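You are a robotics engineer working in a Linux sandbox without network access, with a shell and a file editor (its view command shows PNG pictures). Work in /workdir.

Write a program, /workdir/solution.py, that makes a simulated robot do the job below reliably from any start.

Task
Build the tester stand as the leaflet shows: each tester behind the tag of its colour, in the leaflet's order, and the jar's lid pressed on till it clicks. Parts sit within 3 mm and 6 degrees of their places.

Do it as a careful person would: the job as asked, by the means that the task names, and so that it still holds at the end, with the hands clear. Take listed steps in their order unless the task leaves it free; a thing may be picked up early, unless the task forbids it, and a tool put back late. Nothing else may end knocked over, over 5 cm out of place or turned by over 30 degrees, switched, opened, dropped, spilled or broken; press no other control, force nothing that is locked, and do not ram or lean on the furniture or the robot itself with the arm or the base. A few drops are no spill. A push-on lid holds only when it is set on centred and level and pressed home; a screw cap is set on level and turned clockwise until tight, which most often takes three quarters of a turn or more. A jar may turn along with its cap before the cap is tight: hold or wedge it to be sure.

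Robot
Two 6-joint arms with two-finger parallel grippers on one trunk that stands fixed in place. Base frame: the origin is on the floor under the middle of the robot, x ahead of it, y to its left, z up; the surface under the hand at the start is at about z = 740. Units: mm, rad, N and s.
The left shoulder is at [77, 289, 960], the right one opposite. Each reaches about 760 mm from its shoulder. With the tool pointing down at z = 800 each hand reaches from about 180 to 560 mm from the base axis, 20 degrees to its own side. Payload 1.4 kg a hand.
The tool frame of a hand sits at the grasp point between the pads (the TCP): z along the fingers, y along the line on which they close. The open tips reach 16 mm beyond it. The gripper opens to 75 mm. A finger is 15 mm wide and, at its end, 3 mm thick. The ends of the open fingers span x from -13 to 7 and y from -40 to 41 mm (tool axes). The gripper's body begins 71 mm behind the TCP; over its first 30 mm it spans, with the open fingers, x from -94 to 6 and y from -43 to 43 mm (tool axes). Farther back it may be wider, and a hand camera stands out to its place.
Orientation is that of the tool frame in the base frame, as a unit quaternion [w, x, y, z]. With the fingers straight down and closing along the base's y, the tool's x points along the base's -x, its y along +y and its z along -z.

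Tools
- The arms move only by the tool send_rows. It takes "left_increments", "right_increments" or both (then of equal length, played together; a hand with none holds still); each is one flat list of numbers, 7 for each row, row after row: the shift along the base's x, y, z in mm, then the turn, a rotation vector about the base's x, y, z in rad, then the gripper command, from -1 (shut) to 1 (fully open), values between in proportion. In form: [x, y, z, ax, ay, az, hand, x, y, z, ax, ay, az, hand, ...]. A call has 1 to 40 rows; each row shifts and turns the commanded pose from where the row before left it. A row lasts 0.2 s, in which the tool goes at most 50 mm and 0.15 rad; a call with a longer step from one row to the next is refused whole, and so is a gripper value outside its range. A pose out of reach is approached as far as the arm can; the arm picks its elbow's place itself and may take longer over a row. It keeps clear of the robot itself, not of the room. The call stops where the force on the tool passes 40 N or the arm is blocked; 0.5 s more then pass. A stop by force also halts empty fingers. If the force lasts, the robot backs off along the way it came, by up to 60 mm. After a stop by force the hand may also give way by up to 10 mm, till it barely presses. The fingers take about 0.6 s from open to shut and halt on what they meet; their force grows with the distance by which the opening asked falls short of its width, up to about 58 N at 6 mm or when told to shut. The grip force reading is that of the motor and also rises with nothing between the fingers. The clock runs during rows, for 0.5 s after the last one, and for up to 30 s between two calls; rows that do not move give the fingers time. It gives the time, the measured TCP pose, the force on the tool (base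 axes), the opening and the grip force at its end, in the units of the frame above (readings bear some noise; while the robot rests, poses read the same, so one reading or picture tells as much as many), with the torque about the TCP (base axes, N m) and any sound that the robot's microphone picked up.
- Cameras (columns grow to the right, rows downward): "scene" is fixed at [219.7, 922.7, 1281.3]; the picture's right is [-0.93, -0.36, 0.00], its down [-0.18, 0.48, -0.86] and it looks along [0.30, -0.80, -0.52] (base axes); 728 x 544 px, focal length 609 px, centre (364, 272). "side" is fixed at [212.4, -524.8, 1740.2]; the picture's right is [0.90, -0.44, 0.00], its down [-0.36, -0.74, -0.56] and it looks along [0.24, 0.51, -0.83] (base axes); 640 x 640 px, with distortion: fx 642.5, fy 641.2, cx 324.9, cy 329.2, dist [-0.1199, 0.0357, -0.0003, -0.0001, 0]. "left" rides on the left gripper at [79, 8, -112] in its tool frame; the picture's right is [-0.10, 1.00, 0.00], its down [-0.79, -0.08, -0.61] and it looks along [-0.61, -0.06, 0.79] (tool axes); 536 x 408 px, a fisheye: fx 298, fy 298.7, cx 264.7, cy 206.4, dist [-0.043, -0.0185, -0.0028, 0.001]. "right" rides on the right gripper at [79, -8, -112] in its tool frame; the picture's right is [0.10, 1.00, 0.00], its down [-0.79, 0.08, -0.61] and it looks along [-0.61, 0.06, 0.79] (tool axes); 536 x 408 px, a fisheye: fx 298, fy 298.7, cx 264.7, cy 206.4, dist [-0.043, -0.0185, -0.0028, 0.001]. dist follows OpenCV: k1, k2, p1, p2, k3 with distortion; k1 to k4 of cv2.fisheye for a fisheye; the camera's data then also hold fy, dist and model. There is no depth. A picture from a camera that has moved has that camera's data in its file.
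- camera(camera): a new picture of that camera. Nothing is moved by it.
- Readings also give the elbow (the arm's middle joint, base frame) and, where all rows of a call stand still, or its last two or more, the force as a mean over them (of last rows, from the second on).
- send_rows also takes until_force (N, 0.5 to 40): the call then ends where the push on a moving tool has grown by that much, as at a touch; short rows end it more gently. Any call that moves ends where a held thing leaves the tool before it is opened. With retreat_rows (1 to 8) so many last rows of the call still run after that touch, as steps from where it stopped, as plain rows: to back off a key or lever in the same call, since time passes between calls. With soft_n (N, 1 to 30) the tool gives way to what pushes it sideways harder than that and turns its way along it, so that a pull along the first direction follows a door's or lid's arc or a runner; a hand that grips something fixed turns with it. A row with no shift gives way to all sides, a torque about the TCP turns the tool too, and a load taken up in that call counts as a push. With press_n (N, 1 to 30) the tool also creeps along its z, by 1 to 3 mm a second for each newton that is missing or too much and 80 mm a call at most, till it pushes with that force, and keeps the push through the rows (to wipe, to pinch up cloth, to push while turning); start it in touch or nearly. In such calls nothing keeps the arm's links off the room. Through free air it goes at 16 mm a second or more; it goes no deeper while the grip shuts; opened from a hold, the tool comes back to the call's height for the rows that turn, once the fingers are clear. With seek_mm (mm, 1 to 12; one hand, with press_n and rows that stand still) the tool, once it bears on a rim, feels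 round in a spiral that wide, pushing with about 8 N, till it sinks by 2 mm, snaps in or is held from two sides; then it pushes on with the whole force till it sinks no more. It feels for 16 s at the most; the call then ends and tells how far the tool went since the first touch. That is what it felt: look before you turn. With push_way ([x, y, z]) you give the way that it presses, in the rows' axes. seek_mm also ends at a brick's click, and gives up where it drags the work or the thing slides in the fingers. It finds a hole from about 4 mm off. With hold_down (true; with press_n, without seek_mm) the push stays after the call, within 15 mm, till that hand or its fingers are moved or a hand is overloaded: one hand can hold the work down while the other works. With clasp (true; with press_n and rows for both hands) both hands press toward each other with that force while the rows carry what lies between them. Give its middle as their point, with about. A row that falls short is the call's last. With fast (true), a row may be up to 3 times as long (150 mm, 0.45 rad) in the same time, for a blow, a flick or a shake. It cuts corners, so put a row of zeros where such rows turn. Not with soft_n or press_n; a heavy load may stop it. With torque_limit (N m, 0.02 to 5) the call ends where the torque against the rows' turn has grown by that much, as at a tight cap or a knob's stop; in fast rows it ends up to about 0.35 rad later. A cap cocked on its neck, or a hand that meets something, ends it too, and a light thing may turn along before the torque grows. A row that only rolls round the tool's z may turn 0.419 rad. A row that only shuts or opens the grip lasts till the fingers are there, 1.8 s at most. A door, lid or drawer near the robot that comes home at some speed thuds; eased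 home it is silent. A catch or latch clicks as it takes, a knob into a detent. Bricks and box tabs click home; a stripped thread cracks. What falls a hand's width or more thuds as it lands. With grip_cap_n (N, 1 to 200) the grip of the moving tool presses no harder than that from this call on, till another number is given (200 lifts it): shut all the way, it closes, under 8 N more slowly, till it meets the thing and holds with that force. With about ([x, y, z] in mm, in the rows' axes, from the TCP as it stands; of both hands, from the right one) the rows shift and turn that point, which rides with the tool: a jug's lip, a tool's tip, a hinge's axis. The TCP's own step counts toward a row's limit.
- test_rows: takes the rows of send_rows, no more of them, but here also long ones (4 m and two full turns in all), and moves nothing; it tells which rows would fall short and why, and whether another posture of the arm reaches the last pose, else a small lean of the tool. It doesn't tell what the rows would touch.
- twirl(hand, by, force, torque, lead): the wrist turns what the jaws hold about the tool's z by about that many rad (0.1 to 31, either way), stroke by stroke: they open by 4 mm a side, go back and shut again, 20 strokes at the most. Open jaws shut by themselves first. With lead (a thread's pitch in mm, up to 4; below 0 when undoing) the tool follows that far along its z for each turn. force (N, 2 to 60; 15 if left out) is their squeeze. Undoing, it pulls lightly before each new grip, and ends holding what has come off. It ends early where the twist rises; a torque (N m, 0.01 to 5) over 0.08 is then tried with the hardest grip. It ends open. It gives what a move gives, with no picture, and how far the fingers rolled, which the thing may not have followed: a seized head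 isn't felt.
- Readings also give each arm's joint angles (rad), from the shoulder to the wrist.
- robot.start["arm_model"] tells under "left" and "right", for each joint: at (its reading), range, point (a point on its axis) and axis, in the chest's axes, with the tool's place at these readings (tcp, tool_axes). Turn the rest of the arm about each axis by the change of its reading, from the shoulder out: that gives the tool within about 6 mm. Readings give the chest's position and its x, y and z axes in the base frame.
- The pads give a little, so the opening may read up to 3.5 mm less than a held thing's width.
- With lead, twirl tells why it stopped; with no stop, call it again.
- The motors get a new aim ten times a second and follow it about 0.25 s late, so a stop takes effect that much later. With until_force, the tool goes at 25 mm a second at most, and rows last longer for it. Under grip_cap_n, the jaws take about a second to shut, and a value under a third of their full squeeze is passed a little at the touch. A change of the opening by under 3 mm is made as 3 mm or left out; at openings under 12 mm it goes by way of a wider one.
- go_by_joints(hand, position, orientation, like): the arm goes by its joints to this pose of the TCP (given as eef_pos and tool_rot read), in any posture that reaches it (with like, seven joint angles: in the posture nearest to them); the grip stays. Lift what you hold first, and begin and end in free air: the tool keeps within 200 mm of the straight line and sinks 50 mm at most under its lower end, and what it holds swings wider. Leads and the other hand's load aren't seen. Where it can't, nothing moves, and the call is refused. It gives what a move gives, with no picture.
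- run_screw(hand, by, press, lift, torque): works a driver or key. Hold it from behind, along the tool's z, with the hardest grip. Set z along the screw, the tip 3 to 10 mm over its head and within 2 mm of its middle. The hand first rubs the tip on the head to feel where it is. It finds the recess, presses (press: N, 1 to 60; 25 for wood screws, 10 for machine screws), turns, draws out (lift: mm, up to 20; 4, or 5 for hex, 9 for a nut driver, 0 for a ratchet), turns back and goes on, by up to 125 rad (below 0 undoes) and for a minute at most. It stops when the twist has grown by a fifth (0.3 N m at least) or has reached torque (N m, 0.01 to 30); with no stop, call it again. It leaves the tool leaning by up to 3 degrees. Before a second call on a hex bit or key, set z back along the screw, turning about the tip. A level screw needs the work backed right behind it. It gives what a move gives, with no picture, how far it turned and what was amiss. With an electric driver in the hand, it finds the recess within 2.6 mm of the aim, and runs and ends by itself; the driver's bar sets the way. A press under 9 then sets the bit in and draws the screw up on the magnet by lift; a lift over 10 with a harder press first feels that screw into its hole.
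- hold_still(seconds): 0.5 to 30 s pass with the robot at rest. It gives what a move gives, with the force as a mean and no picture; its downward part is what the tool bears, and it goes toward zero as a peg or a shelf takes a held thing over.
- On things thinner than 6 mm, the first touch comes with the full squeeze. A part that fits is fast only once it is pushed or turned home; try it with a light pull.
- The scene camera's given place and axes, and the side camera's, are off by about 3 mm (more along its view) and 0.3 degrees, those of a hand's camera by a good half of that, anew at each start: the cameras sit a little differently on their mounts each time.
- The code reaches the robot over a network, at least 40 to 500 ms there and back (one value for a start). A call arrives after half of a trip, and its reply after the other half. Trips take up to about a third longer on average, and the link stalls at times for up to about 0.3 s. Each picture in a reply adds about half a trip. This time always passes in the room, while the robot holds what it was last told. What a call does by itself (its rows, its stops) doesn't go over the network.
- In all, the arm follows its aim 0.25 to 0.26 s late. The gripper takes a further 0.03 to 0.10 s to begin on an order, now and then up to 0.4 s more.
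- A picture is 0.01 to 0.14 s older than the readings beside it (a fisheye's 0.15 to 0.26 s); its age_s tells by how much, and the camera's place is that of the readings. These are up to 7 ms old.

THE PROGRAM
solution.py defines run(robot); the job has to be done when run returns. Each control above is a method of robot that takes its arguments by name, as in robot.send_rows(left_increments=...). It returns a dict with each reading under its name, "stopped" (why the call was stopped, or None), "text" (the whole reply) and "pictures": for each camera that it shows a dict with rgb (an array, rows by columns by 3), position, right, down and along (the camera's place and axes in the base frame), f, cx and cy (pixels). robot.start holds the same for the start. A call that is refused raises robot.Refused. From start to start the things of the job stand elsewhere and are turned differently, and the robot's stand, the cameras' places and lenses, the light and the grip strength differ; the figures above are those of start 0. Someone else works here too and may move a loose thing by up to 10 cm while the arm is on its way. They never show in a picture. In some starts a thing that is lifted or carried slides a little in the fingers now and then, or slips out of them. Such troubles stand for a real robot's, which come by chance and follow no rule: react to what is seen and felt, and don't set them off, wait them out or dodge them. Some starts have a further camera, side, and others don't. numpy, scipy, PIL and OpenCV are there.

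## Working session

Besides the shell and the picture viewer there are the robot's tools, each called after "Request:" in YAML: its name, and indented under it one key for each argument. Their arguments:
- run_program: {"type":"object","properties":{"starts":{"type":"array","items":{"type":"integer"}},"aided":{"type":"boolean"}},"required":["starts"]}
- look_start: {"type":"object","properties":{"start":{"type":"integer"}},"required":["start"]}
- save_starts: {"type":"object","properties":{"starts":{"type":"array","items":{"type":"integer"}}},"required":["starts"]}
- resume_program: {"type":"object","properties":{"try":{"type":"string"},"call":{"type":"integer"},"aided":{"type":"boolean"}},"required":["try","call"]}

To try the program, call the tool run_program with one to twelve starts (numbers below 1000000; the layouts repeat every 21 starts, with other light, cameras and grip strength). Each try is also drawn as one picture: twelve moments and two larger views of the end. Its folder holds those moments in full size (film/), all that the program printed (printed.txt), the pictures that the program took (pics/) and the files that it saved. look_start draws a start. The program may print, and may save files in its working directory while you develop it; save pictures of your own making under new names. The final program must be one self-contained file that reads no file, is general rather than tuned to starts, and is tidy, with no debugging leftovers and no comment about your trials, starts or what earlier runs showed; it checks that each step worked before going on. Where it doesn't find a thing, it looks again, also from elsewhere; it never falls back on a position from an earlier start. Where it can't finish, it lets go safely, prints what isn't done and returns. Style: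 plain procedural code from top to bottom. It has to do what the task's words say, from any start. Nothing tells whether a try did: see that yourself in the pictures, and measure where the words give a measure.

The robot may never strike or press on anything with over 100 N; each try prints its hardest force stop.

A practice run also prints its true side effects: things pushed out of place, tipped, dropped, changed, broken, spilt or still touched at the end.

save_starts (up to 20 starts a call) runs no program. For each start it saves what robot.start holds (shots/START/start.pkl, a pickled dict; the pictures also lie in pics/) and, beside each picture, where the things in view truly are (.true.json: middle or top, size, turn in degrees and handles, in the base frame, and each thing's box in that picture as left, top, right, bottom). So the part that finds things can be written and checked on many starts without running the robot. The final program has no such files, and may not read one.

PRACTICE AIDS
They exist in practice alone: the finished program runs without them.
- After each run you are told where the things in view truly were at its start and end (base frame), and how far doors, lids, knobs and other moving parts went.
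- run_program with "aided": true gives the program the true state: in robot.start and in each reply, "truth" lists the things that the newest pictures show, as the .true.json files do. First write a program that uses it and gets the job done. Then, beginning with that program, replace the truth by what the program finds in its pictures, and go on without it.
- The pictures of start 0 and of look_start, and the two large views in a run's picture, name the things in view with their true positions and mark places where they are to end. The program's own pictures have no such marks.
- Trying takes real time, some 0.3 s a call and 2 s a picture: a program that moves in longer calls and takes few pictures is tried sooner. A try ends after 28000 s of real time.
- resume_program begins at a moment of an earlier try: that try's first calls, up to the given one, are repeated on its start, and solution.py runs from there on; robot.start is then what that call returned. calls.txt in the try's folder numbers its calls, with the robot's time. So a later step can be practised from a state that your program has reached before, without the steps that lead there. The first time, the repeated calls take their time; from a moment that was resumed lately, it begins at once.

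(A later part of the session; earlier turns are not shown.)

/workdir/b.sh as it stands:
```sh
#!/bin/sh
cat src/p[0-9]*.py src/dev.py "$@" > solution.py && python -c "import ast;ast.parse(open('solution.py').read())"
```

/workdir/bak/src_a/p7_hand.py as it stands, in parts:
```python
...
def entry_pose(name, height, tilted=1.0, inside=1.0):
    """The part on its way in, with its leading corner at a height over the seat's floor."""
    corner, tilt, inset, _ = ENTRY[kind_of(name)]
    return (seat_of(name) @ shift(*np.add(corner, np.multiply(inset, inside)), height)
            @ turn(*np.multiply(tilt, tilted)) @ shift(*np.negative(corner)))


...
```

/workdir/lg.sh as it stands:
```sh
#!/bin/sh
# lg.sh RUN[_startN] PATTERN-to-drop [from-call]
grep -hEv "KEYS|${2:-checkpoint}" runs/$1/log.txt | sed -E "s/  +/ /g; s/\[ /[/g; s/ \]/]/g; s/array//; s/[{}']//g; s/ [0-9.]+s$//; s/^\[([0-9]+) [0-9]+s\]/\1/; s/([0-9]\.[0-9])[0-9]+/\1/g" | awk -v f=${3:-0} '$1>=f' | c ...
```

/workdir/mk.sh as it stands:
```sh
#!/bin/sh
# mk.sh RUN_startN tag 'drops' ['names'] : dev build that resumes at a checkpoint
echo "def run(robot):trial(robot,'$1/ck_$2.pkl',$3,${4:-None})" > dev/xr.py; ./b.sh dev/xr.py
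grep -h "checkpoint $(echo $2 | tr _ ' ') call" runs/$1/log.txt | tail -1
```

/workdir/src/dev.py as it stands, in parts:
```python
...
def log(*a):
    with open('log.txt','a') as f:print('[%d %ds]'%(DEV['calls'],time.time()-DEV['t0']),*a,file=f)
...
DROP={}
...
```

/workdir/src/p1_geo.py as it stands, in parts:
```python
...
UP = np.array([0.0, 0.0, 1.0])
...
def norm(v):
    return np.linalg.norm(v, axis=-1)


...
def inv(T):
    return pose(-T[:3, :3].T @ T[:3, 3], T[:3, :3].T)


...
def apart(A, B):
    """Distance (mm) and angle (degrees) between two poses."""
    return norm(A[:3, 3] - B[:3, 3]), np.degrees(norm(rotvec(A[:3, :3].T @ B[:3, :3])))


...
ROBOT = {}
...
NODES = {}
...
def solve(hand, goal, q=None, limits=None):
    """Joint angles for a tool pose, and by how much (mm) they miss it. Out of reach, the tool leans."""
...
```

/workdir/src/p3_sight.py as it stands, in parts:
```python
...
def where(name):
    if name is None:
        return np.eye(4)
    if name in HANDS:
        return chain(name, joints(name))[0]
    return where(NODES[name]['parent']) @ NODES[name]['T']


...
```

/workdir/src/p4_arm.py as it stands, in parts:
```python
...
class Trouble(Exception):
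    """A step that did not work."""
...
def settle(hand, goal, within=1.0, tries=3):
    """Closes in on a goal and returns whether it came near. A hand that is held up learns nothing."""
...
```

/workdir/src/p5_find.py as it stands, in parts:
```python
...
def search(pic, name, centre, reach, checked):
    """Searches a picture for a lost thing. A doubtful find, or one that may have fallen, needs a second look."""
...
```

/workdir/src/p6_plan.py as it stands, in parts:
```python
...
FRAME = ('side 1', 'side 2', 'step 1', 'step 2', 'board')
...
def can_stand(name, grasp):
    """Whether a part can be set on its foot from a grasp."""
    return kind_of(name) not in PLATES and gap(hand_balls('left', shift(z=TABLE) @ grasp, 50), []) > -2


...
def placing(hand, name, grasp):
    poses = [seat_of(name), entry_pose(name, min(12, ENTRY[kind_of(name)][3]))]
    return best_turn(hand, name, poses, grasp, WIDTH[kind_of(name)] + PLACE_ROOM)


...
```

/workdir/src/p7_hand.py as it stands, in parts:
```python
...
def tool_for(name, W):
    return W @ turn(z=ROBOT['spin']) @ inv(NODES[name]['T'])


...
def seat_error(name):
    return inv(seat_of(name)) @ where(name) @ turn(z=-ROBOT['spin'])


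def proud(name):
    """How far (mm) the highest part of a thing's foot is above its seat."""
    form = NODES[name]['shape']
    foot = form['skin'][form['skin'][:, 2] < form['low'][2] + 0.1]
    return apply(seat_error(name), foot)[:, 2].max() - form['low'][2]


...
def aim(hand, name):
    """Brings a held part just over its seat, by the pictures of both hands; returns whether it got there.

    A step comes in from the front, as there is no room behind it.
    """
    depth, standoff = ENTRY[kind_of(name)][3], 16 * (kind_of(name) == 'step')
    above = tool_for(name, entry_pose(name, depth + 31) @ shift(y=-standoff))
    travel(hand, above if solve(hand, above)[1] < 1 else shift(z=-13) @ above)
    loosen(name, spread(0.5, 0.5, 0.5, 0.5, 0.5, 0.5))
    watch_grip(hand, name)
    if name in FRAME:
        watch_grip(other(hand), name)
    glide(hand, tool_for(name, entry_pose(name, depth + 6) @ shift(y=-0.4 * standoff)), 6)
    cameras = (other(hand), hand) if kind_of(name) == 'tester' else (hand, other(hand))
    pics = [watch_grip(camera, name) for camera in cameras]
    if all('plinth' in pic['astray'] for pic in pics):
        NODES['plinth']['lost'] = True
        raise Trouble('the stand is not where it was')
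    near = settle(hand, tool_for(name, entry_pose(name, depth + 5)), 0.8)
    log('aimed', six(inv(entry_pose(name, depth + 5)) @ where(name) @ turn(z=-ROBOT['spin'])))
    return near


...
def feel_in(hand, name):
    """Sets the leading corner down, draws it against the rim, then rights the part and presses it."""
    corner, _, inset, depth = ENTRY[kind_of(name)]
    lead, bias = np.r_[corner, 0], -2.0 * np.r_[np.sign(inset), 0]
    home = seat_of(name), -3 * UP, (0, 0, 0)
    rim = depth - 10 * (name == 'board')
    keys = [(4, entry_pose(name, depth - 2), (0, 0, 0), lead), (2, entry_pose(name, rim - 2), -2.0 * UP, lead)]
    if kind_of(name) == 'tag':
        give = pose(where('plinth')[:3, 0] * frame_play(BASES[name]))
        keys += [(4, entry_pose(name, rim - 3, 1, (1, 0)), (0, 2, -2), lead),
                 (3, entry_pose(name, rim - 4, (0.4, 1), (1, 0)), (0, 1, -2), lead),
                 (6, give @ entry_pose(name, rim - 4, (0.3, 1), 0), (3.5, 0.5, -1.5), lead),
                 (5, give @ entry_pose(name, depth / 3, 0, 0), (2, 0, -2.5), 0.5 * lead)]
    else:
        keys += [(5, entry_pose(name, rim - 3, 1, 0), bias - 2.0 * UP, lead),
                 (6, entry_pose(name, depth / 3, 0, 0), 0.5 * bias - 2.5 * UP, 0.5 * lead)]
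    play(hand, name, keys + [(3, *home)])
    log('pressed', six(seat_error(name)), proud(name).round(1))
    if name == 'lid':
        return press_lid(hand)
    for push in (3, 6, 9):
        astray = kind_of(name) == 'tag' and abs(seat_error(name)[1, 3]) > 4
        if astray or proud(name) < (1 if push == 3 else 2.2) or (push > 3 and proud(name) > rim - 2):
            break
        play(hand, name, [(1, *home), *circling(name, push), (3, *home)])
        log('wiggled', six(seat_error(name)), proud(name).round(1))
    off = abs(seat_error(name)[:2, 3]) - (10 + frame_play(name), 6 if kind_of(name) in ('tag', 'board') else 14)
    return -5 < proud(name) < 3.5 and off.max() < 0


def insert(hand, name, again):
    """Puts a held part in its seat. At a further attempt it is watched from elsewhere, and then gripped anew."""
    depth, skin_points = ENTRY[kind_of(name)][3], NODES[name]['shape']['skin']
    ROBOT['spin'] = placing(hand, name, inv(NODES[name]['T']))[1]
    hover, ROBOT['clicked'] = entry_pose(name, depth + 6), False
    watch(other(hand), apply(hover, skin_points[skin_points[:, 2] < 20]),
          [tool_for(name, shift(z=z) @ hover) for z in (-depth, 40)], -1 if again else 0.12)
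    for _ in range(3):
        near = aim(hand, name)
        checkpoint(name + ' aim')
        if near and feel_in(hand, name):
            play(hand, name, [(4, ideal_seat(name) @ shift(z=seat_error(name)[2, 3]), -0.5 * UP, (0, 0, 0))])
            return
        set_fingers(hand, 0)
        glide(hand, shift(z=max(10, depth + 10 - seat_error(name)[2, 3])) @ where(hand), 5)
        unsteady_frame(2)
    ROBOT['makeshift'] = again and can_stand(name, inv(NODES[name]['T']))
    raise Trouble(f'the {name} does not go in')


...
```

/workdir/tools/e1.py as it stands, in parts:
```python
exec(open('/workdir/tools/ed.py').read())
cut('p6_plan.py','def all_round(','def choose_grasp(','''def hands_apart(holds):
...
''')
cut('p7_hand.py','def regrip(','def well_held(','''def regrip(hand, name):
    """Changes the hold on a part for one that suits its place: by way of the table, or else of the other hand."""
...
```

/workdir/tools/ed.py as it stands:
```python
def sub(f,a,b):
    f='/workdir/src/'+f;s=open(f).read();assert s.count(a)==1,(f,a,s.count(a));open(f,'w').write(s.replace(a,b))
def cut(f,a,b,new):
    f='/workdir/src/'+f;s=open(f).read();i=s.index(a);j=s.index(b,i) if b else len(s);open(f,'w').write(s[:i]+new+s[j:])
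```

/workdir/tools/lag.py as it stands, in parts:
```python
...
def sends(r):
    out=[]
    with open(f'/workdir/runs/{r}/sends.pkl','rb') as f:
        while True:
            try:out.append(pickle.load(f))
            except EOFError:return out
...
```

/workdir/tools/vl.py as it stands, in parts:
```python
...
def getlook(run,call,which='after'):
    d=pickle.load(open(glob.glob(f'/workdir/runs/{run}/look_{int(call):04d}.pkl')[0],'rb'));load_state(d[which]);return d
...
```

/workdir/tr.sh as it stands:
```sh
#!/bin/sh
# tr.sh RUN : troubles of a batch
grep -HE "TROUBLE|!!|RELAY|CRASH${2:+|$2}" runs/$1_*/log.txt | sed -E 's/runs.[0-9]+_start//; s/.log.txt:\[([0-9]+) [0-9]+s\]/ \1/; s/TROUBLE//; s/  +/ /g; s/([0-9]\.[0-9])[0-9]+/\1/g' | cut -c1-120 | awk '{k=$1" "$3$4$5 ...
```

View /workdir/viz/v.png

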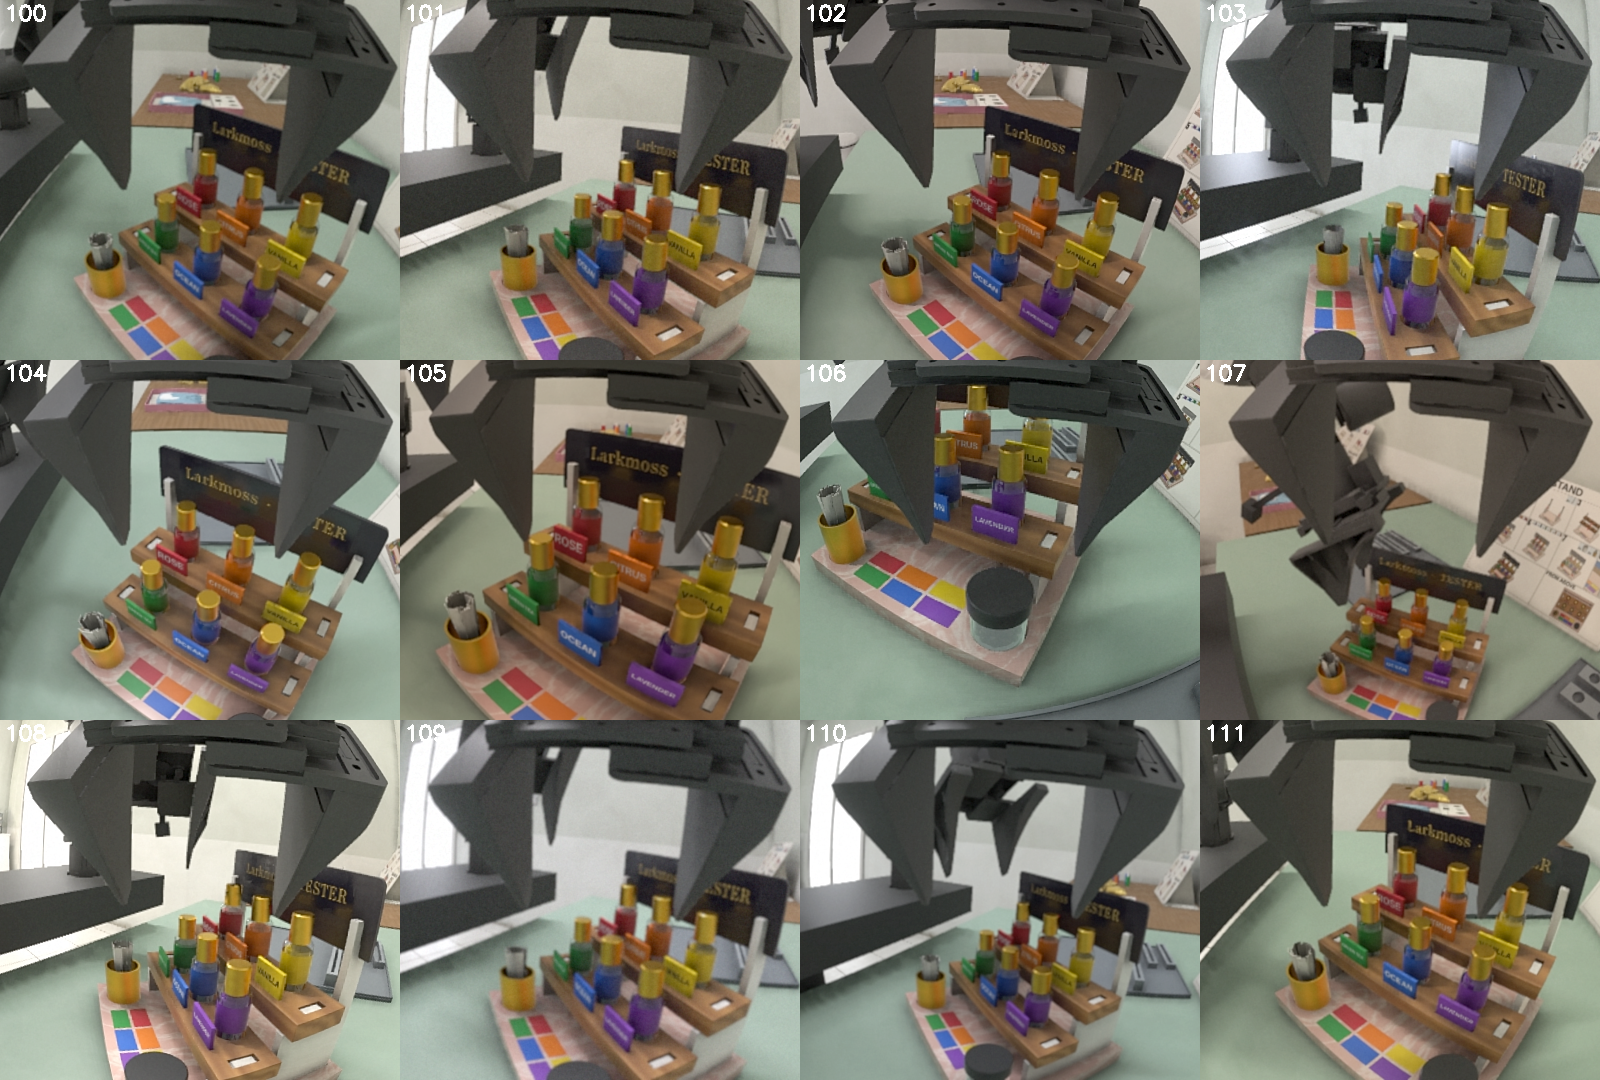

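```bash
cd /workdir && export Q=1; ./lg.sh 065_start102 "checkpoint|guess" 208 | head -32; cat src/p4_arm.py | sed -n '/^def joints/,$p' | head -250; python - <<'E'
import pickle,numpy as np
np.set_printoptions(precision=2,suppress=True)
f=open('/workdir/runs/065_start102/sends.pkl','rb')
while 1:
    try:d=pickle.load(f)
    except EOFError:break
    if 222<=d['call']<=230 or 264<=d['call']<=266 or 320<=d['call']<=322:print(d['call'],d['hand'],d['by'],d['force'],d['cmd'][-1],d['q1'])
E
```

```text
208 look left left tray: 0.7, plinth: 0.6, board: 0.6
211 look left left tray: 0.7, plinth: 0.7, board: 0.7
214 over board -0.5
216 look left left tray: 0.7, plinth: 0.6, board: 0.7
219 shut [1.6 -0.7 0.6 -2.4 0.7 0.3] 3.6
221 watch right 0.4 None 0
223 look left plinth: 0.8, right tray: 0.7, left tray: 0.8, board: 0.8
223 inhand [0.1 1.2 -0.1 -0.0 0.0 -0.4]
224 look right plinth: 0.8, left tray: 0.9, right tray: 0.9, board: 0.9
224 inhand [6.7 0.4 -24.6 1.4 -5.3 0.2]
226 look left plinth: 0.9, right tray: 0.8, left tray: 0.8, board: 0.8
226 inhand [0.0 -1.0 0.3 -0.8 -0.0 0.0]
227 look right plinth: 0.8, left tray: 0.9, right tray: 0.9, board: 0.9
227 inhand [-0.2 -0. -0.2 0.0 0.2 0.0]
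230 aimed [7.9 6.9 -2.5 2.6 -3.8 -0.8]
234 look left plinth: 0.9, right tray: 0.8, left tray: 0.8, board: 0.9
234 inhand [-0. -0.1 -0. -0.0 0.0 0.1]
235 look right plinth: 0.8, left tray: 0.9, right tray: 0.9, board: 0.8
235 inhand [0.3 0.0 0.2 0.0 -0.1 0.0]
237 look left plinth: 0.9, right tray: 0.8, left tray: 0.8, board: 0.8
237 inhand [-0.0 0.0 -0.0 0.0 -0.0 -0.0]
238 look right plinth: 0.8, left tray: 0.9, right tray: 0.9, board: 0.9
238 inhand [-0.2 -0.0 -0.2 0.0 0.1 -0.0]
241 aimed [9.9 6.2 -2.4 2.5 -4.1 -0.4]
245 look left plinth: 0.9, right tray: 0.7, left tray: 0.8, board: 0.8
245 inhand [0.0 -0.0 0.0 -0. 0. 0.0]
246 look right plinth: 0.8, left tray: 0.9, right tray: 0.9, board: 0.9
246 inhand [0.6 0.1 0.5 0.0 -0.0 -0.0]
248 look left plinth: 0.7, right tray: 0.8, left tray: 0.8, board: 0.8
248 inhand [-0.0 -0.0 -0.0 -0.0 -0.0 -0.0]
249 look right plinth: 0.7, left tray: 0.9, right tray: 0.9, board: 0.9
249 inhand [-0.1 -0.0 -0.2 -0.0 0.1 -0.0]
222 left travel [-3.5, 2.7, -2.7] [ 0.41  0.77  0.83  1.44  1.7  -0.5 ] [ 0.4   0.75  0.85  1.43  1.69 -0.51]
225 left glide [5.0, -2.2, 0.3] [ 0.43  0.75  0.77  1.51  1.73 -0.48] [ 0.43  0.77  0.76  1.49  1.72 -0.5 ]
228 left glide [4.1, -0.8, 0.7] [ 0.44  0.79  0.79  1.52  1.74 -0.48] [ 0.43  0.77  0.8   1.49  1.75 -0.49]
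229 left glide [-3.7, 1.3, -2.0] [ 0.43  0.75  0.78  1.53  1.73 -0.47] [ 0.43  0.77  0.76  1.49  1.74 -0.48]
230 left glide [3.8, -1.8, 1.7] [ 0.43  0.77  0.79  1.53  1.73 -0.49] [ 0.43  0.77  0.78  1.49  1.74 -0.49]
264 left glide [-1.7, 1.6, -1.4] [ 0.45  0.79  0.79  1.54  1.77 -0.46] [ 0.45  0.78  0.78  1.49  1.77 -0.47]
265 left glide [0.4, 0.4, -0.7] [ 0.45  0.74  0.81  1.54  1.78 -0.48] [ 0.45  0.78  0.78  1.49  1.77 -0.48]
266 left glide [4.4, -1.5, 2.0] [ 0.45  0.74  0.82  1.55  1.78 -0.46] [ 0.45  0.76  0.8   1.49  1.78 -0.47]
320 left glide [-1.8, 0.5, -0.9] [ 0.25  0.26  1.64  0.87  1.44 -0.67] [ 0.25  0.25  1.63  0.87  1.44 -0.66]
321 left glide [-0.7, 0.6, -0.8] [ 0.26  0.26  1.65  0.83  1.45 -0.65] [ 0.26  0.26  1.63  0.85  1.44 -0.66]
322 left glide [1.9, -1.0, -0.6] [ 0.25  0.23  1.65  0.87  1.43 -0.67] [ 0.25  0.25  1.64  0.86  1.43 -0.66]
```

```bash
cd /workdir && export Q=1; sed -n '/^def settle/,/^def [a-z_]*(/p' src/p4_arm.py; python - <<'E'
import glob,re,numpy as np
Z=[];A=[];S=[]
for f in glob.glob('/workdir/runs/06[5]_*/log.txt')+glob.glob('/workdir/runs/05[149]_*/log.txt'):
    last=None;name=None
    for l in open(f):
        m=re.search(r'PICK \w+ (\w+)',l)
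        if m:name=m.group(1)
        m=re.search(r'(pressed|wiggled|aimed|inhand) \[(.*?)\]',l)
        if m:
            v=np.array(m.group(2).split(),float);tag=f[14:26]+l[:6]
            if m.group(1)=='aimed':aim=v
            elif m.group(1)=='inhand':
                if np.linalg.norm(v[:3])>9:S.append((tag,name,v.round().tolist()))
            else:
                last=v
                if m.group(1)=='pressed':A.append((round(np.linalg.norm(aim[:3]),1),round(np.linalg.norm(aim[3:]),1),name,tag))
        if 'relaxed' in l and last is not None:Z.append((last[2],name,tag))
print(len(Z),sorted(Z)[:8]);print(sorted(A)[-10:]);print(sorted(A,key=lambda a:a[1])[-6:]);print(*S,sep='\n')
E
```

```text
def settle(hand, goal, within=1.0, tries=3):
    """Closes in on a goal and returns whether it came near. A hand that is held up learns nothing."""
    arm, goal = ARM[hand], nearest(hand, goal)
    learned = dict(sag=arm['sag'], lag=arm['lag'])
    for _ in range(tries):
        mm, degrees = apart(where(hand), goal)
        if mm < within and degrees < 0.7 * within:
            break
        glide(hand, goal)
    near = apart(where(hand), goal)[0] < within + 4.5
    if not near:
        arm.update(learned)
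    return near


def joint_leg(hand, a, b, speed=1.0):
884 [(np.float64(-12.63), 'board', '065_start102[280 9'), (np.float64(-2.85), 'tester', '054_start90/[534 1'), (np.float64(-2.79), 'jar', '059_start41/[932 2'), (np.float64(-2.78), 'tester', '051_start82/[495 1'), (np.float64(-2.68), 'tester', '051_start87/[511 1'), (np.float64(-2.67), 'tag', '065_start102[357 1'), (np.float64(-2.62), 'cup', '065_start108[586 1'), (np.float64(-2.53), 'tester', '065_start103[461 1')]
[(np.float64(4.8), np.float64(0.9), 'side', '054_start88/[164 5'), (np.float64(4.9), np.float64(1.1), 'tester', '051_start80/[489 1'), (np.float64(5.0), np.float64(0.7), 'tester', '065_start105[598 1'), (np.float64(5.2), np.float64(0.8), 'lid', '059_start48/[1134 '), (np.float64(5.8), np.float64(1.1), 'board', '054_start94/[213 6'), (np.float64(5.9), np.float64(2.8), 'board', '065_start109[246 1'), (np.float64(6.2), np.float64(1.3), 'board', '054_start94/[186 5'), (np.float64(6.2), np.float64(1.8), 'board', '054_start90/[211 5'), (np.float64(7.2), np.float64(4.0), 'board', '065_start102[253 8'), (np.float64(10.0), np.float64(7.5), 'board', '065_start102[278 9')]
[(np.float64(2.8), np.float64(2.3), 'board', '054_start97/[277 7'), (np.float64(4.4), np.float64(2.5), 'tag', '059_start44/[452 1'), (np.float64(4.6), np.float64(2.7), 'tag', '059_start44/[417 1'), (np.float64(5.9), np.float64(2.8), 'board', '065_start109[246 1'), (np.float64(7.2), np.float64(4.0), 'board', '065_start102[253 8'), (np.float64(10.0), np.float64(7.5), 'board', '065_start102[278 9')]
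('065_start102[224 8', 'board', [7.0, 0.0, -25.0, 1.0, -5.0, 0.0])
('065_start108[124 5', 'side', [1.0, -0.0, -13.0, -0.0, -1.0, -0.0])
('051_start81/[100 4', 'side', [5.0, -1.0, -24.0, -0.0, -3.0, 0.0])
('051_start81/[543 1', 'tester', [1.0, -7.0, -6.0, -4.0, -1.0, 0.0])
('059_start48/[696 2', 'cup', [-4.0, -1.0, 9.0, -0.0, -2.0, 0.0])
('054_start97/[146 5', 'side', [2.0, 0.0, -15.0, 0.0, -1.0, -0.0])
('054_start90/[402 9', 'tester', [-0.0, -2.0, -11.0, -2.0, -1.0, 0.0])
('054_start98/[667 1', 'jar', [-2.0, -1.0, -14.0, -1.0, 0.0, 0.0])
('051_start77/[792 1', 'jar', [-4.0, -1.0, -17.0, 0.0, 2.0, -0.0])
```

```bash
cd /workdir && export Q=1; python - <<'E'
exec(open('/workdir/tools/ed.py').read())
sub('p7_hand.py',"""    near = settle(hand, tool_for(name, entry_pose(name, depth + 5)), 0.8)
""","""    goal = tool_for(name, entry_pose(name, depth + 5))
    near = settle(hand, goal, 0.8)
""")
sub('p7_hand.py',"""    return near

""","""    return near and apart(where(hand), goal)[1] < 3.5

""")
sub('p7_hand.py',"return -5 < proud(name) < 3.5 and off.max() < 0","return proud(name) < 3.5 and seat_error(name)[2, 3] > -5 and off.max() < 0")
sub('p7_hand.py',"""    ROBOT['makeshift'] = again and can_stand(name, inv(NODES[name]['T']))
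""","""    cramped = solve(hand, tool_for(name, hover))[1] > 3
    ROBOT['makeshift'] = (cramped and not near) or (again and can_stand(name, inv(NODES[name]['T'])))
""")
E
sed -n '/^def solve/,/^def [a-z_]*(/p' src/p4_arm.py; python - <<'E'
exec(open('/workdir/tools/vl.py').read().split("if __name__")[0])
for c in (227,238,249):
    d=getlook('065_start102',c);print(c,solve('left',tool_for('board',entry_pose('board',34))),placing('left','board',inv(NODES['board']['T'])))
pickle.dump(pickle.load(open('/workdir/runs/065_start102/look_0226.pkl','rb'))['before'],open('/workdir/runs/065_start102/ck_X.pkl','wb'))
E
./mk.sh 065_start102 X "{}" "['board']"
```

```text
227 (array([ 0.44,  0.77,  0.8 ,  1.54,  1.74, -0.53]), np.float64(14.509207173194486)) (np.float64(-19.637544770875294), 0.0)
238 (array([ 0.44,  0.76,  0.8 ,  1.54,  1.74, -0.53]), np.float64(14.361306761809345)) (np.float64(-19.19257383246132), 0.0)
249 (array([ 0.43,  0.76,  0.81,  1.54,  1.74, -0.53]), np.float64(13.722836733389553)) (np.float64(-18.412860314952447), 0.0)
```

Request:
resume_program:
  try: "065_start102"
  call: 225

```text
start 102: the program ran to its end; ended at 579 s after 58 calls; force stops 0; side effects: none; picture: runs/066_start102/film.png
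truly, at the start (base frame, mm): pink stone plinth middle [490.0, 180.0, 750.0], turned -161.0 degrees; stepped side middle [632.0, 526.0, 825.0], turned 0.0 degrees; stepped side middle [675.0, 526.0, 825.0], turned 0.0 degrees; wooden step middle [448.0, 472.0, 754.0], turned -90.0 degrees; wooden step middle [524.0, 472.0, 754.0], turned -90.0 degrees; name board middle [586.0, 471.0, 778.0], turned -90.0 degrees; red scent tag middle [465.0, -115.0, 763.0], turned -85.0 degrees; red tester middle [585.0, -175.0, 784.0], turned -85.0 degrees; orange scent tag middle [477.0, -254.0, 763.0], turned -85.0 degrees; orange tester middle [639.0, -100.0, 784.0], turned -85.0 degrees; yellow scent tag middle [425.0, -118.0, 763.0], turned -85.0 degrees; yellow tester middle [644.0, -170.0, 784.0], turned -85.0 degrees; green scent tag middle [471.0, -184.0, 763.0], turned -85.0 degrees; green tester middle [590.0, -245.0, 784.0], turned -85.0 degrees; blue scent tag middle [437.0, -257.0, 763.0], turned -85.0 degrees; blue tester middle [650.0, -240.0, 784.0], turned -85.0 degrees
truly, at the end (base frame, mm): pink stone plinth middle [393.0, 157.0, 750.0], turned -55.0 degrees; stepped side middle [470.0, 96.0, 825.0], turned -55.0 degrees; stepped side middle [361.0, 251.0, 825.0], turned -55.0 degrees; wooden step middle [387.0, 153.0, 798.0], turned -55.0 degrees; wooden step middle [428.0, 182.0, 832.0], turned -55.0 degrees; name board middle [456.0, 202.0, 905.0], turned -55.0 degrees; red scent tag middle [465.0, -115.0, 763.0], turned -85.0 degrees; red tester middle [585.0, -175.0, 784.0], turned -85.0 degrees; orange scent tag middle [477.0, -254.0, 763.0], turned -85.0 degrees; orange tester middle [639.0, -100.0, 784.0], turned -85.0 degrees; yellow scent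 tag middle [425.0, -118.0, 763.0], turned -85.0 degrees; yellow tester middle [644.0, -170.0, 784.0], turned -85.0 degrees; green scent tag middle [471.0, -184.0, 763.0], turned -85.0 degrees; green tester middle [590.0, -245.0, 784.0], turned -85.0 degrees; blue scent tag middle [437.0, -257.0, 763.0], turned -85.0 degrees; blue tester middle [650.0, -240.0, 784.0], turned -85.0 degrees
built board
```

```bash
cd /workdir; ./lg.sh $(ls runs | tail -1) "checkpoint|watch|guess|inhand| look |ease" | head -40
```

```text
225 meeting [-100, -2, -20, -15, -2, -24, -8, -3, -12, -4, -1, -2, -100, -1, -2, -3, -2, -6, -2]
225 HAND OVER left [472.5 -81.6 902.3 3.3 -93.6 -78.6] [98. 0. 35. 0. -90. 0.]
236 over board -0.5
239 shut [0.8 -0.9 1.1 0.4 0.1 0.0] 3.6
243 meeting [-100, 0, 1, 1]
243 HAND OVER right [437.6 -18.2 1049.1 4.4 -93.1 -59.7] [0. 0. 48. 0. 176. 0.]
243 tight route left -0.1
253 over board 1.8
257 shut [-0.5 2.3 -1.2 -3.3 0.1 0.3] 3.6
275 aimed [-1.5 -1.2 -1.3 -0.1 0.4 -0.2]
276 pressed [2.9 1.5 -1.7 -0.1 -0.5 -0.0] -0.8
278 relaxed [3.1 0.0 -1.0 -0.0 -0.4 -0.0]
283 DONE board [0.1 0.3 0.0 0.0 -0.0 0.0] lean 0.2 None
```

```bash
cd /workdir && export Q=1; for s in 100 101 107 111; do ./lg.sh 065_start$s "checkpoint|watch|guess|inhand" | grep -B7 -A8 "missed the plinth" | grep -vE " look " | cut -c1-110; echo; done; cat src/p8_drag.py; ./tr.sh 054 | grep -c "missed the plinth";./tr.sh 051 | grep -c "missed the plinth"
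```

```text
28 friction 15.4
28 STROKE left 0 125 [391.1 -11.4 179.7] [346.5 52.5 -154.8]
33 over plinth 0.2
36 shut [-5.4 3.6 -8.0 -0.5 -0.4 0.0] 21.6
38 TROUBLE the fingers missed the plinth
38 STROKE left 0 125 [390.5 -11.2 179.9] [345.8 52.7 -154.6]
44 over plinth -0.7
46 shut [0.5 0.8 -0.1 -0.2 0.1 0.0] 15.6
52 friction 15.6
52 STROKE right 3 150 [347.8 52.5 -155.] [423.8 31.5 -123.5]

12 FOUND pl -- | le -- | ri -- | st -- | st -- | cup l [93, 50] | jar r [-41, -63] | lid r [52, -62]
12 STROKE left 0 75 [512.1 96.1 -38.6] [450.7 87.8 -27.6]
19 over plinth -0.4
22 shut [-0.2 -2.3 -8.5 0.4 -0.0 0.0] 20.6
24 TROUBLE the fingers missed the plinth
24 STROKE left 0 75 [512.6 95.4 -38.5] [451.2 87.0 -27.5]
31 over plinth -0.6
33 shut [0.2 0.2 1.2 -0.0 0.1 -0.0] 15.6
39 friction 15.6
39 STROKE left 0 50 [453.4 88.2 -27.0] [404.7 97.5 -25.3]

91 friction 13.8
91 STROKE left 2 75 [347.9 167.2 -70.8] [394.2 170.8 -55.4]
98 over plinth -3.2
101 shut [-2.4 -2.2 -9.3 0.7 -0.2 0.2] 21.4
103 TROUBLE the fingers missed the plinth
103 STROKE left 2 75 [347.8 167.3 -70.9] [394.0 170.8 -55.6]
109 over plinth 0.4
111 shut [1.7 -0.7 -0.5 0.3 0.1 0.0] 15.7
117 friction 14.2
117 ease 9.6

28 friction 14.4
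28 STROKE left 2 125 [390.9 155.2 10.0] [357.9 84.6 -15.4]
35 over plinth 3.1
38 shut [-0.5 2.4 -9.5 -0.5 -0.3 -0.2] 21.4
40 TROUBLE the fingers missed the plinth
40 STROKE left 2 125 [390.5 155.3 10.0] [357.6 84.6 -15.3]
45 over plinth -0.8
47 shut [0.1 -0.2 0.2 -0.1 -0.1 0.1] 15.6
53 friction 14.6
53 STROKE left 1 100 [357.1 88.0 -15.6] [406.2 106.0 -36.6]



# ----------------------------------------------- bringing the plinth in reach
# The plinth is too heavy to lift. A hand pinches the wall beside a slot and
# slides it; value iteration over x, y and yaw chooses the strokes.

GRID_LOW, GRID_STEP, GRID_SIZE = np.array([245, -130, -180.0]), np.array([15, 15, 10.0]), (27, 32, 36)
HANDLES = [np.array([x, y, 26.5]) for x in (-107.1, 107.1) for y in (-18, 76)]
STAGES = (25, 50, 75, 100, 125, 150)
FRICTION = dict(force=15.5, radius=135.0)


def cell(states):
    index = np.round((states - GRID_LOW) / GRID_STEP).astype(int)
    return np.ravel_multi_index(index.T, GRID_SIZE, ('clip', 'clip', 'wrap'))


def turned(states, x, y):
    """The points at x and y on plinths that stand at x, y and yaw."""
    c, s = np.cos(np.radians(states[:, 2])), np.sin(np.radians(states[:, 2]))
    return states[:, :2] + np.c_[c * x - s * y, s * x + c * y]


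def crowding(states):
    """What it costs for the plinth to come near other things or the table's edge."""
    field = room_map('plinth', TABLE)
    room = np.full(len(states), 60.0)
    for f, side in itertools.product(np.linspace(-1, 1, 15), (-1, 1)):
        for x, y in ((115 * f, 95 * side), (115 * side, 95 * f)):
            room = np.minimum(room, map_values(field, turned(states, x, y)))
    return (np.maximum(48 - room, 0) / 26) ** 3


def misplacement(states):
    """What it costs for the plinth to be off the spot between the trays where both hands reach it."""
    y = np.clip(np.mean([where(tray)[1, 3] for tray in STOCK]) - 10, 30, 145)
    off = np.c_[states[:, :2] - (412 - y / 9, y), wrap(states[:, 2] + 45)]
    return ((off / (15, 35, 11)) ** 4).sum(1)


def plinth_state():
    return np.array([[*where('plinth')[:2, 3], yaw_of(where('plinth'))]])


def can_pinch(states, handle):
    """A rough test of reach, for each hand and each way round."""
    at, answers = turned(states, *handle[:2]), []
    for hand, flip in itertools.product(HANDS, (90, -90)):
        out, heading = at - ARM[hand]['base'][:2], np.radians(states[:, 2] + flip)
        way = np.c_[np.cos(heading), np.sin(heading)]
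        ahead = (way * unit(out)).sum(1)
        wrist = np.where(ahead > 0.3, -50, 45)[:, None] * way
        answers.append((ahead > -0.25) & (abs(norm(out + wrist) - 355) < 150)
                       & (at[:, 0] + np.minimum(wrist, -85 * way)[:, 0] > 225))
    return np.array(answers)


def slide(handle, way, length):
    """The plinth's motion, in its own frame, when a handle is drawn along a line.

    Gives x, y and yaw for every 5 mm, and the force that this takes.
    """
    state, course, forces = np.zeros((1, 3)), [], []
    for _ in range(length // 5):
        lever = (turned(state, -handle[1], handle[0]) - state[:, :2])[0] / FRICTION['radius']
        move = np.linalg.solve(np.eye(2) + np.outer(lever, lever), way)
        state = state + 5 * np.r_[move, np.degrees(lever @ move / FRICTION['radius'])]
        course.append(state[0])
        forces.append(FRICTION['force'] * move / np.sqrt(move @ way))
    return np.array(course), np.array(forces)


STROKES = [(k, np.array([np.cos(a), np.sin(a)]), length) for k in range(len(HANDLES))
           for a in np.radians(range(0, 360, 20)) for length in STAGES]


def stroke_ends(states):
    """For each stroke, its handle and the states in which it ends."""
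    for k, way, length in STROKES:
        if length == STAGES[0]:
            course = slide(HANDLES[k], way, STAGES[-1])[0]
        x, y, yaw = course[length // 5 - 1]
        yield k, length, np.c_[turned(states, x, y), states[:, 2] + yaw]


def stroke_table(states, crowd, reach):
    """For each stroke from each state: its cost and the cell in which it ends."""
    costs, ends = [], []
    for k, length, end in stroke_ends(states):
        if length == STAGES[0]:
            cost, able = np.ones(len(states)), reach[k][:, cell(states)]
        end = cell(end)
        cost, able = cost + 0.08 + 0.4 * crowd[end], able & reach[k][:, end]
        costs.append(np.where(able.any(0), cost, 1e6).astype(np.float32))
        ends.append(end.astype(np.int32))
    return np.array(costs), np.array(ends)


def plan_strokes():
    """The strokes that are worth making from where the plinth stands, best first."""
    grid = GRID_LOW + GRID_STEP * np.indices(GRID_SIZE).reshape(3, -1).T
    crowd, reach = crowding(grid), [can_pinch(grid, handle) for handle in HANDLES]
    costs, ends = stroke_table(grid, crowd, reach)
    value = (misplacement(grid) + crowd).astype(np.float32)
    for _ in range(14):
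        onward = (costs + value[ends]).min(0)
        value = np.minimum(value, onward)
    costs, ends = stroke_table(plinth_state(), crowd, reach)
    states = np.vstack([plinth_state()] + [end for _, _, end in stroke_ends(plinth_state())])
    staying = misplacement(states) + crowding(states)
    total = costs[:, 0] + np.minimum(onward[ends[:, 0]], staying[1:])
    worth = min(staying[0] - 0.5, total.min() + 10)
    return [STROKES[k] for k in np.argsort(total) if total[k] < worth]


def stroke_poses(handle, way, length):
    """The plinth's poses along a stroke, and the forces on it."""
    W, (course, forces) = where('plinth'), slide(handle, way, length)
    return [W] + [W @ shift(x, y) @ turn(z=yaw) for x, y, yaw in course], forces @ W[:3, :2].T


def choose_pinch(handle, poses, force):
    """The best hand and grasp for a stroke. The command runs ahead of the hand, and it too needs room."""
    options, items = [], obstacles('plinth')
    for hand, heading, tilt in itertools.product(HANDS, (90, -90), (0, 15, 30, 40)):
        grasp = pose(handle) @ pointing(heading, tilt)
        worst = min(merit(hand, W @ grasp, 21, items) for W in poses[::5])
        if worst > 1:
            q = solve(hand, poses[-1] @ grasp)[0]
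            balls = arm_balls(hand, q + spring(hand, q, force), 16)
            worst = min(worst, 5 + gap(balls[balls[:, 2] > TABLE + 60], FURNITURE))
        options.append((worst - tilt / 30, worst, hand, grasp))
    return max(options, key=lambda option: option[0])[1:]


def drag(hand, grasp, poses, forces):
    grip(hand, 'plinth', grasp, 21, 16)
    squeeze(hand)
    moved = where(hand) @ inv(poses[0] @ grasp)
    path = joint_path(hand, [moved @ W @ grasp for W in poses[:1] * 3 + poses[2::2] + poses[-1:] * 3])
    forces = [0.4 * forces[0], 0.8 * forces[0], forces[0], *forces[1::2], 0.8 * forces[-1], 0.4 * forces[-1], 0 * UP]
    hang('plinth', hand)
    drive(hand, path, [spring(hand, q, force) for q, force in zip(path, forces)])
    set_fingers(hand, 0)
    W = where('plinth')
    put('plinth', None, shift(*W[:2, 3], TABLE) @ turn(z=yaw_of(W)), on_surface(8, 5))
    let_go(hand, 21)
    expect(hand, 'plinth', 50)
    start, goal, end = ((W @ grasp)[:3, 3] for W in (poses[0], poses[-1], where('plinth')))
    FRICTION['force'] = np.clip(FRICTION['force'] + 0.1 * (goal - end) @ unit(goal - start), 11, 22)
    log('friction', FRICTION['force'])


def stroke():
    """Makes the best stroke that a hand can reach; returns whether there was one."""
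    for k, way, length in plan_strokes():
        poses, forces = stroke_poses(HANDLES[k], way, length)
        worst, hand, grasp = choose_pinch(HANDLES[k], poses, forces[-1])
        if worst > 1:
            log('STROKE', hand, k, length, six(poses[0])[[0, 1, 5]], six(poses[-1])[[0, 1, 5]])
            park(other(hand))
            drag(hand, grasp, poses, forces)
            return True
    return False


def bring_plinth():
    for _ in range(20):
        try:
            find_lost('plinth')
            if not stroke():
                break
        except Trouble as why:
            log('TROUBLE', why)
            print(f'Trying again, as {why}.')
    find_lost('plinth')
    if misplacement(plinth_state())[0] > 100:
        raise Trouble('the plinth could not be brought within reach')
2
2
```

```bash
cd /workdir && cat > dev/xf.py <<'E'
_build2=build
class Enough(Trouble):pass
def build(hand,name):
    if name not in FRAME:raise Trouble('this practice ends after the frame')
    try:_build2(hand,name)
    except Trouble as e:
        log('GAVE UP',name,e);raise
_run2=run
def run(robot):
    g=np.random.default_rng(7+int(abs(sum(robot.start['left_eef_pos']))*1000)+int(robot.start['pictures']['left']['rgb'].sum()))
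    names=['step 1','step 2',g.choice(['side 1','side 2','board'])]
    DROP.update({str(n):[g.uniform(0.05,0.95)] for n in names});log('PLAN',DROP)
    _run2(robot)
E
./b.sh dev/xf.py; cp -r src bak/src_n
```

```text
(no output)
```

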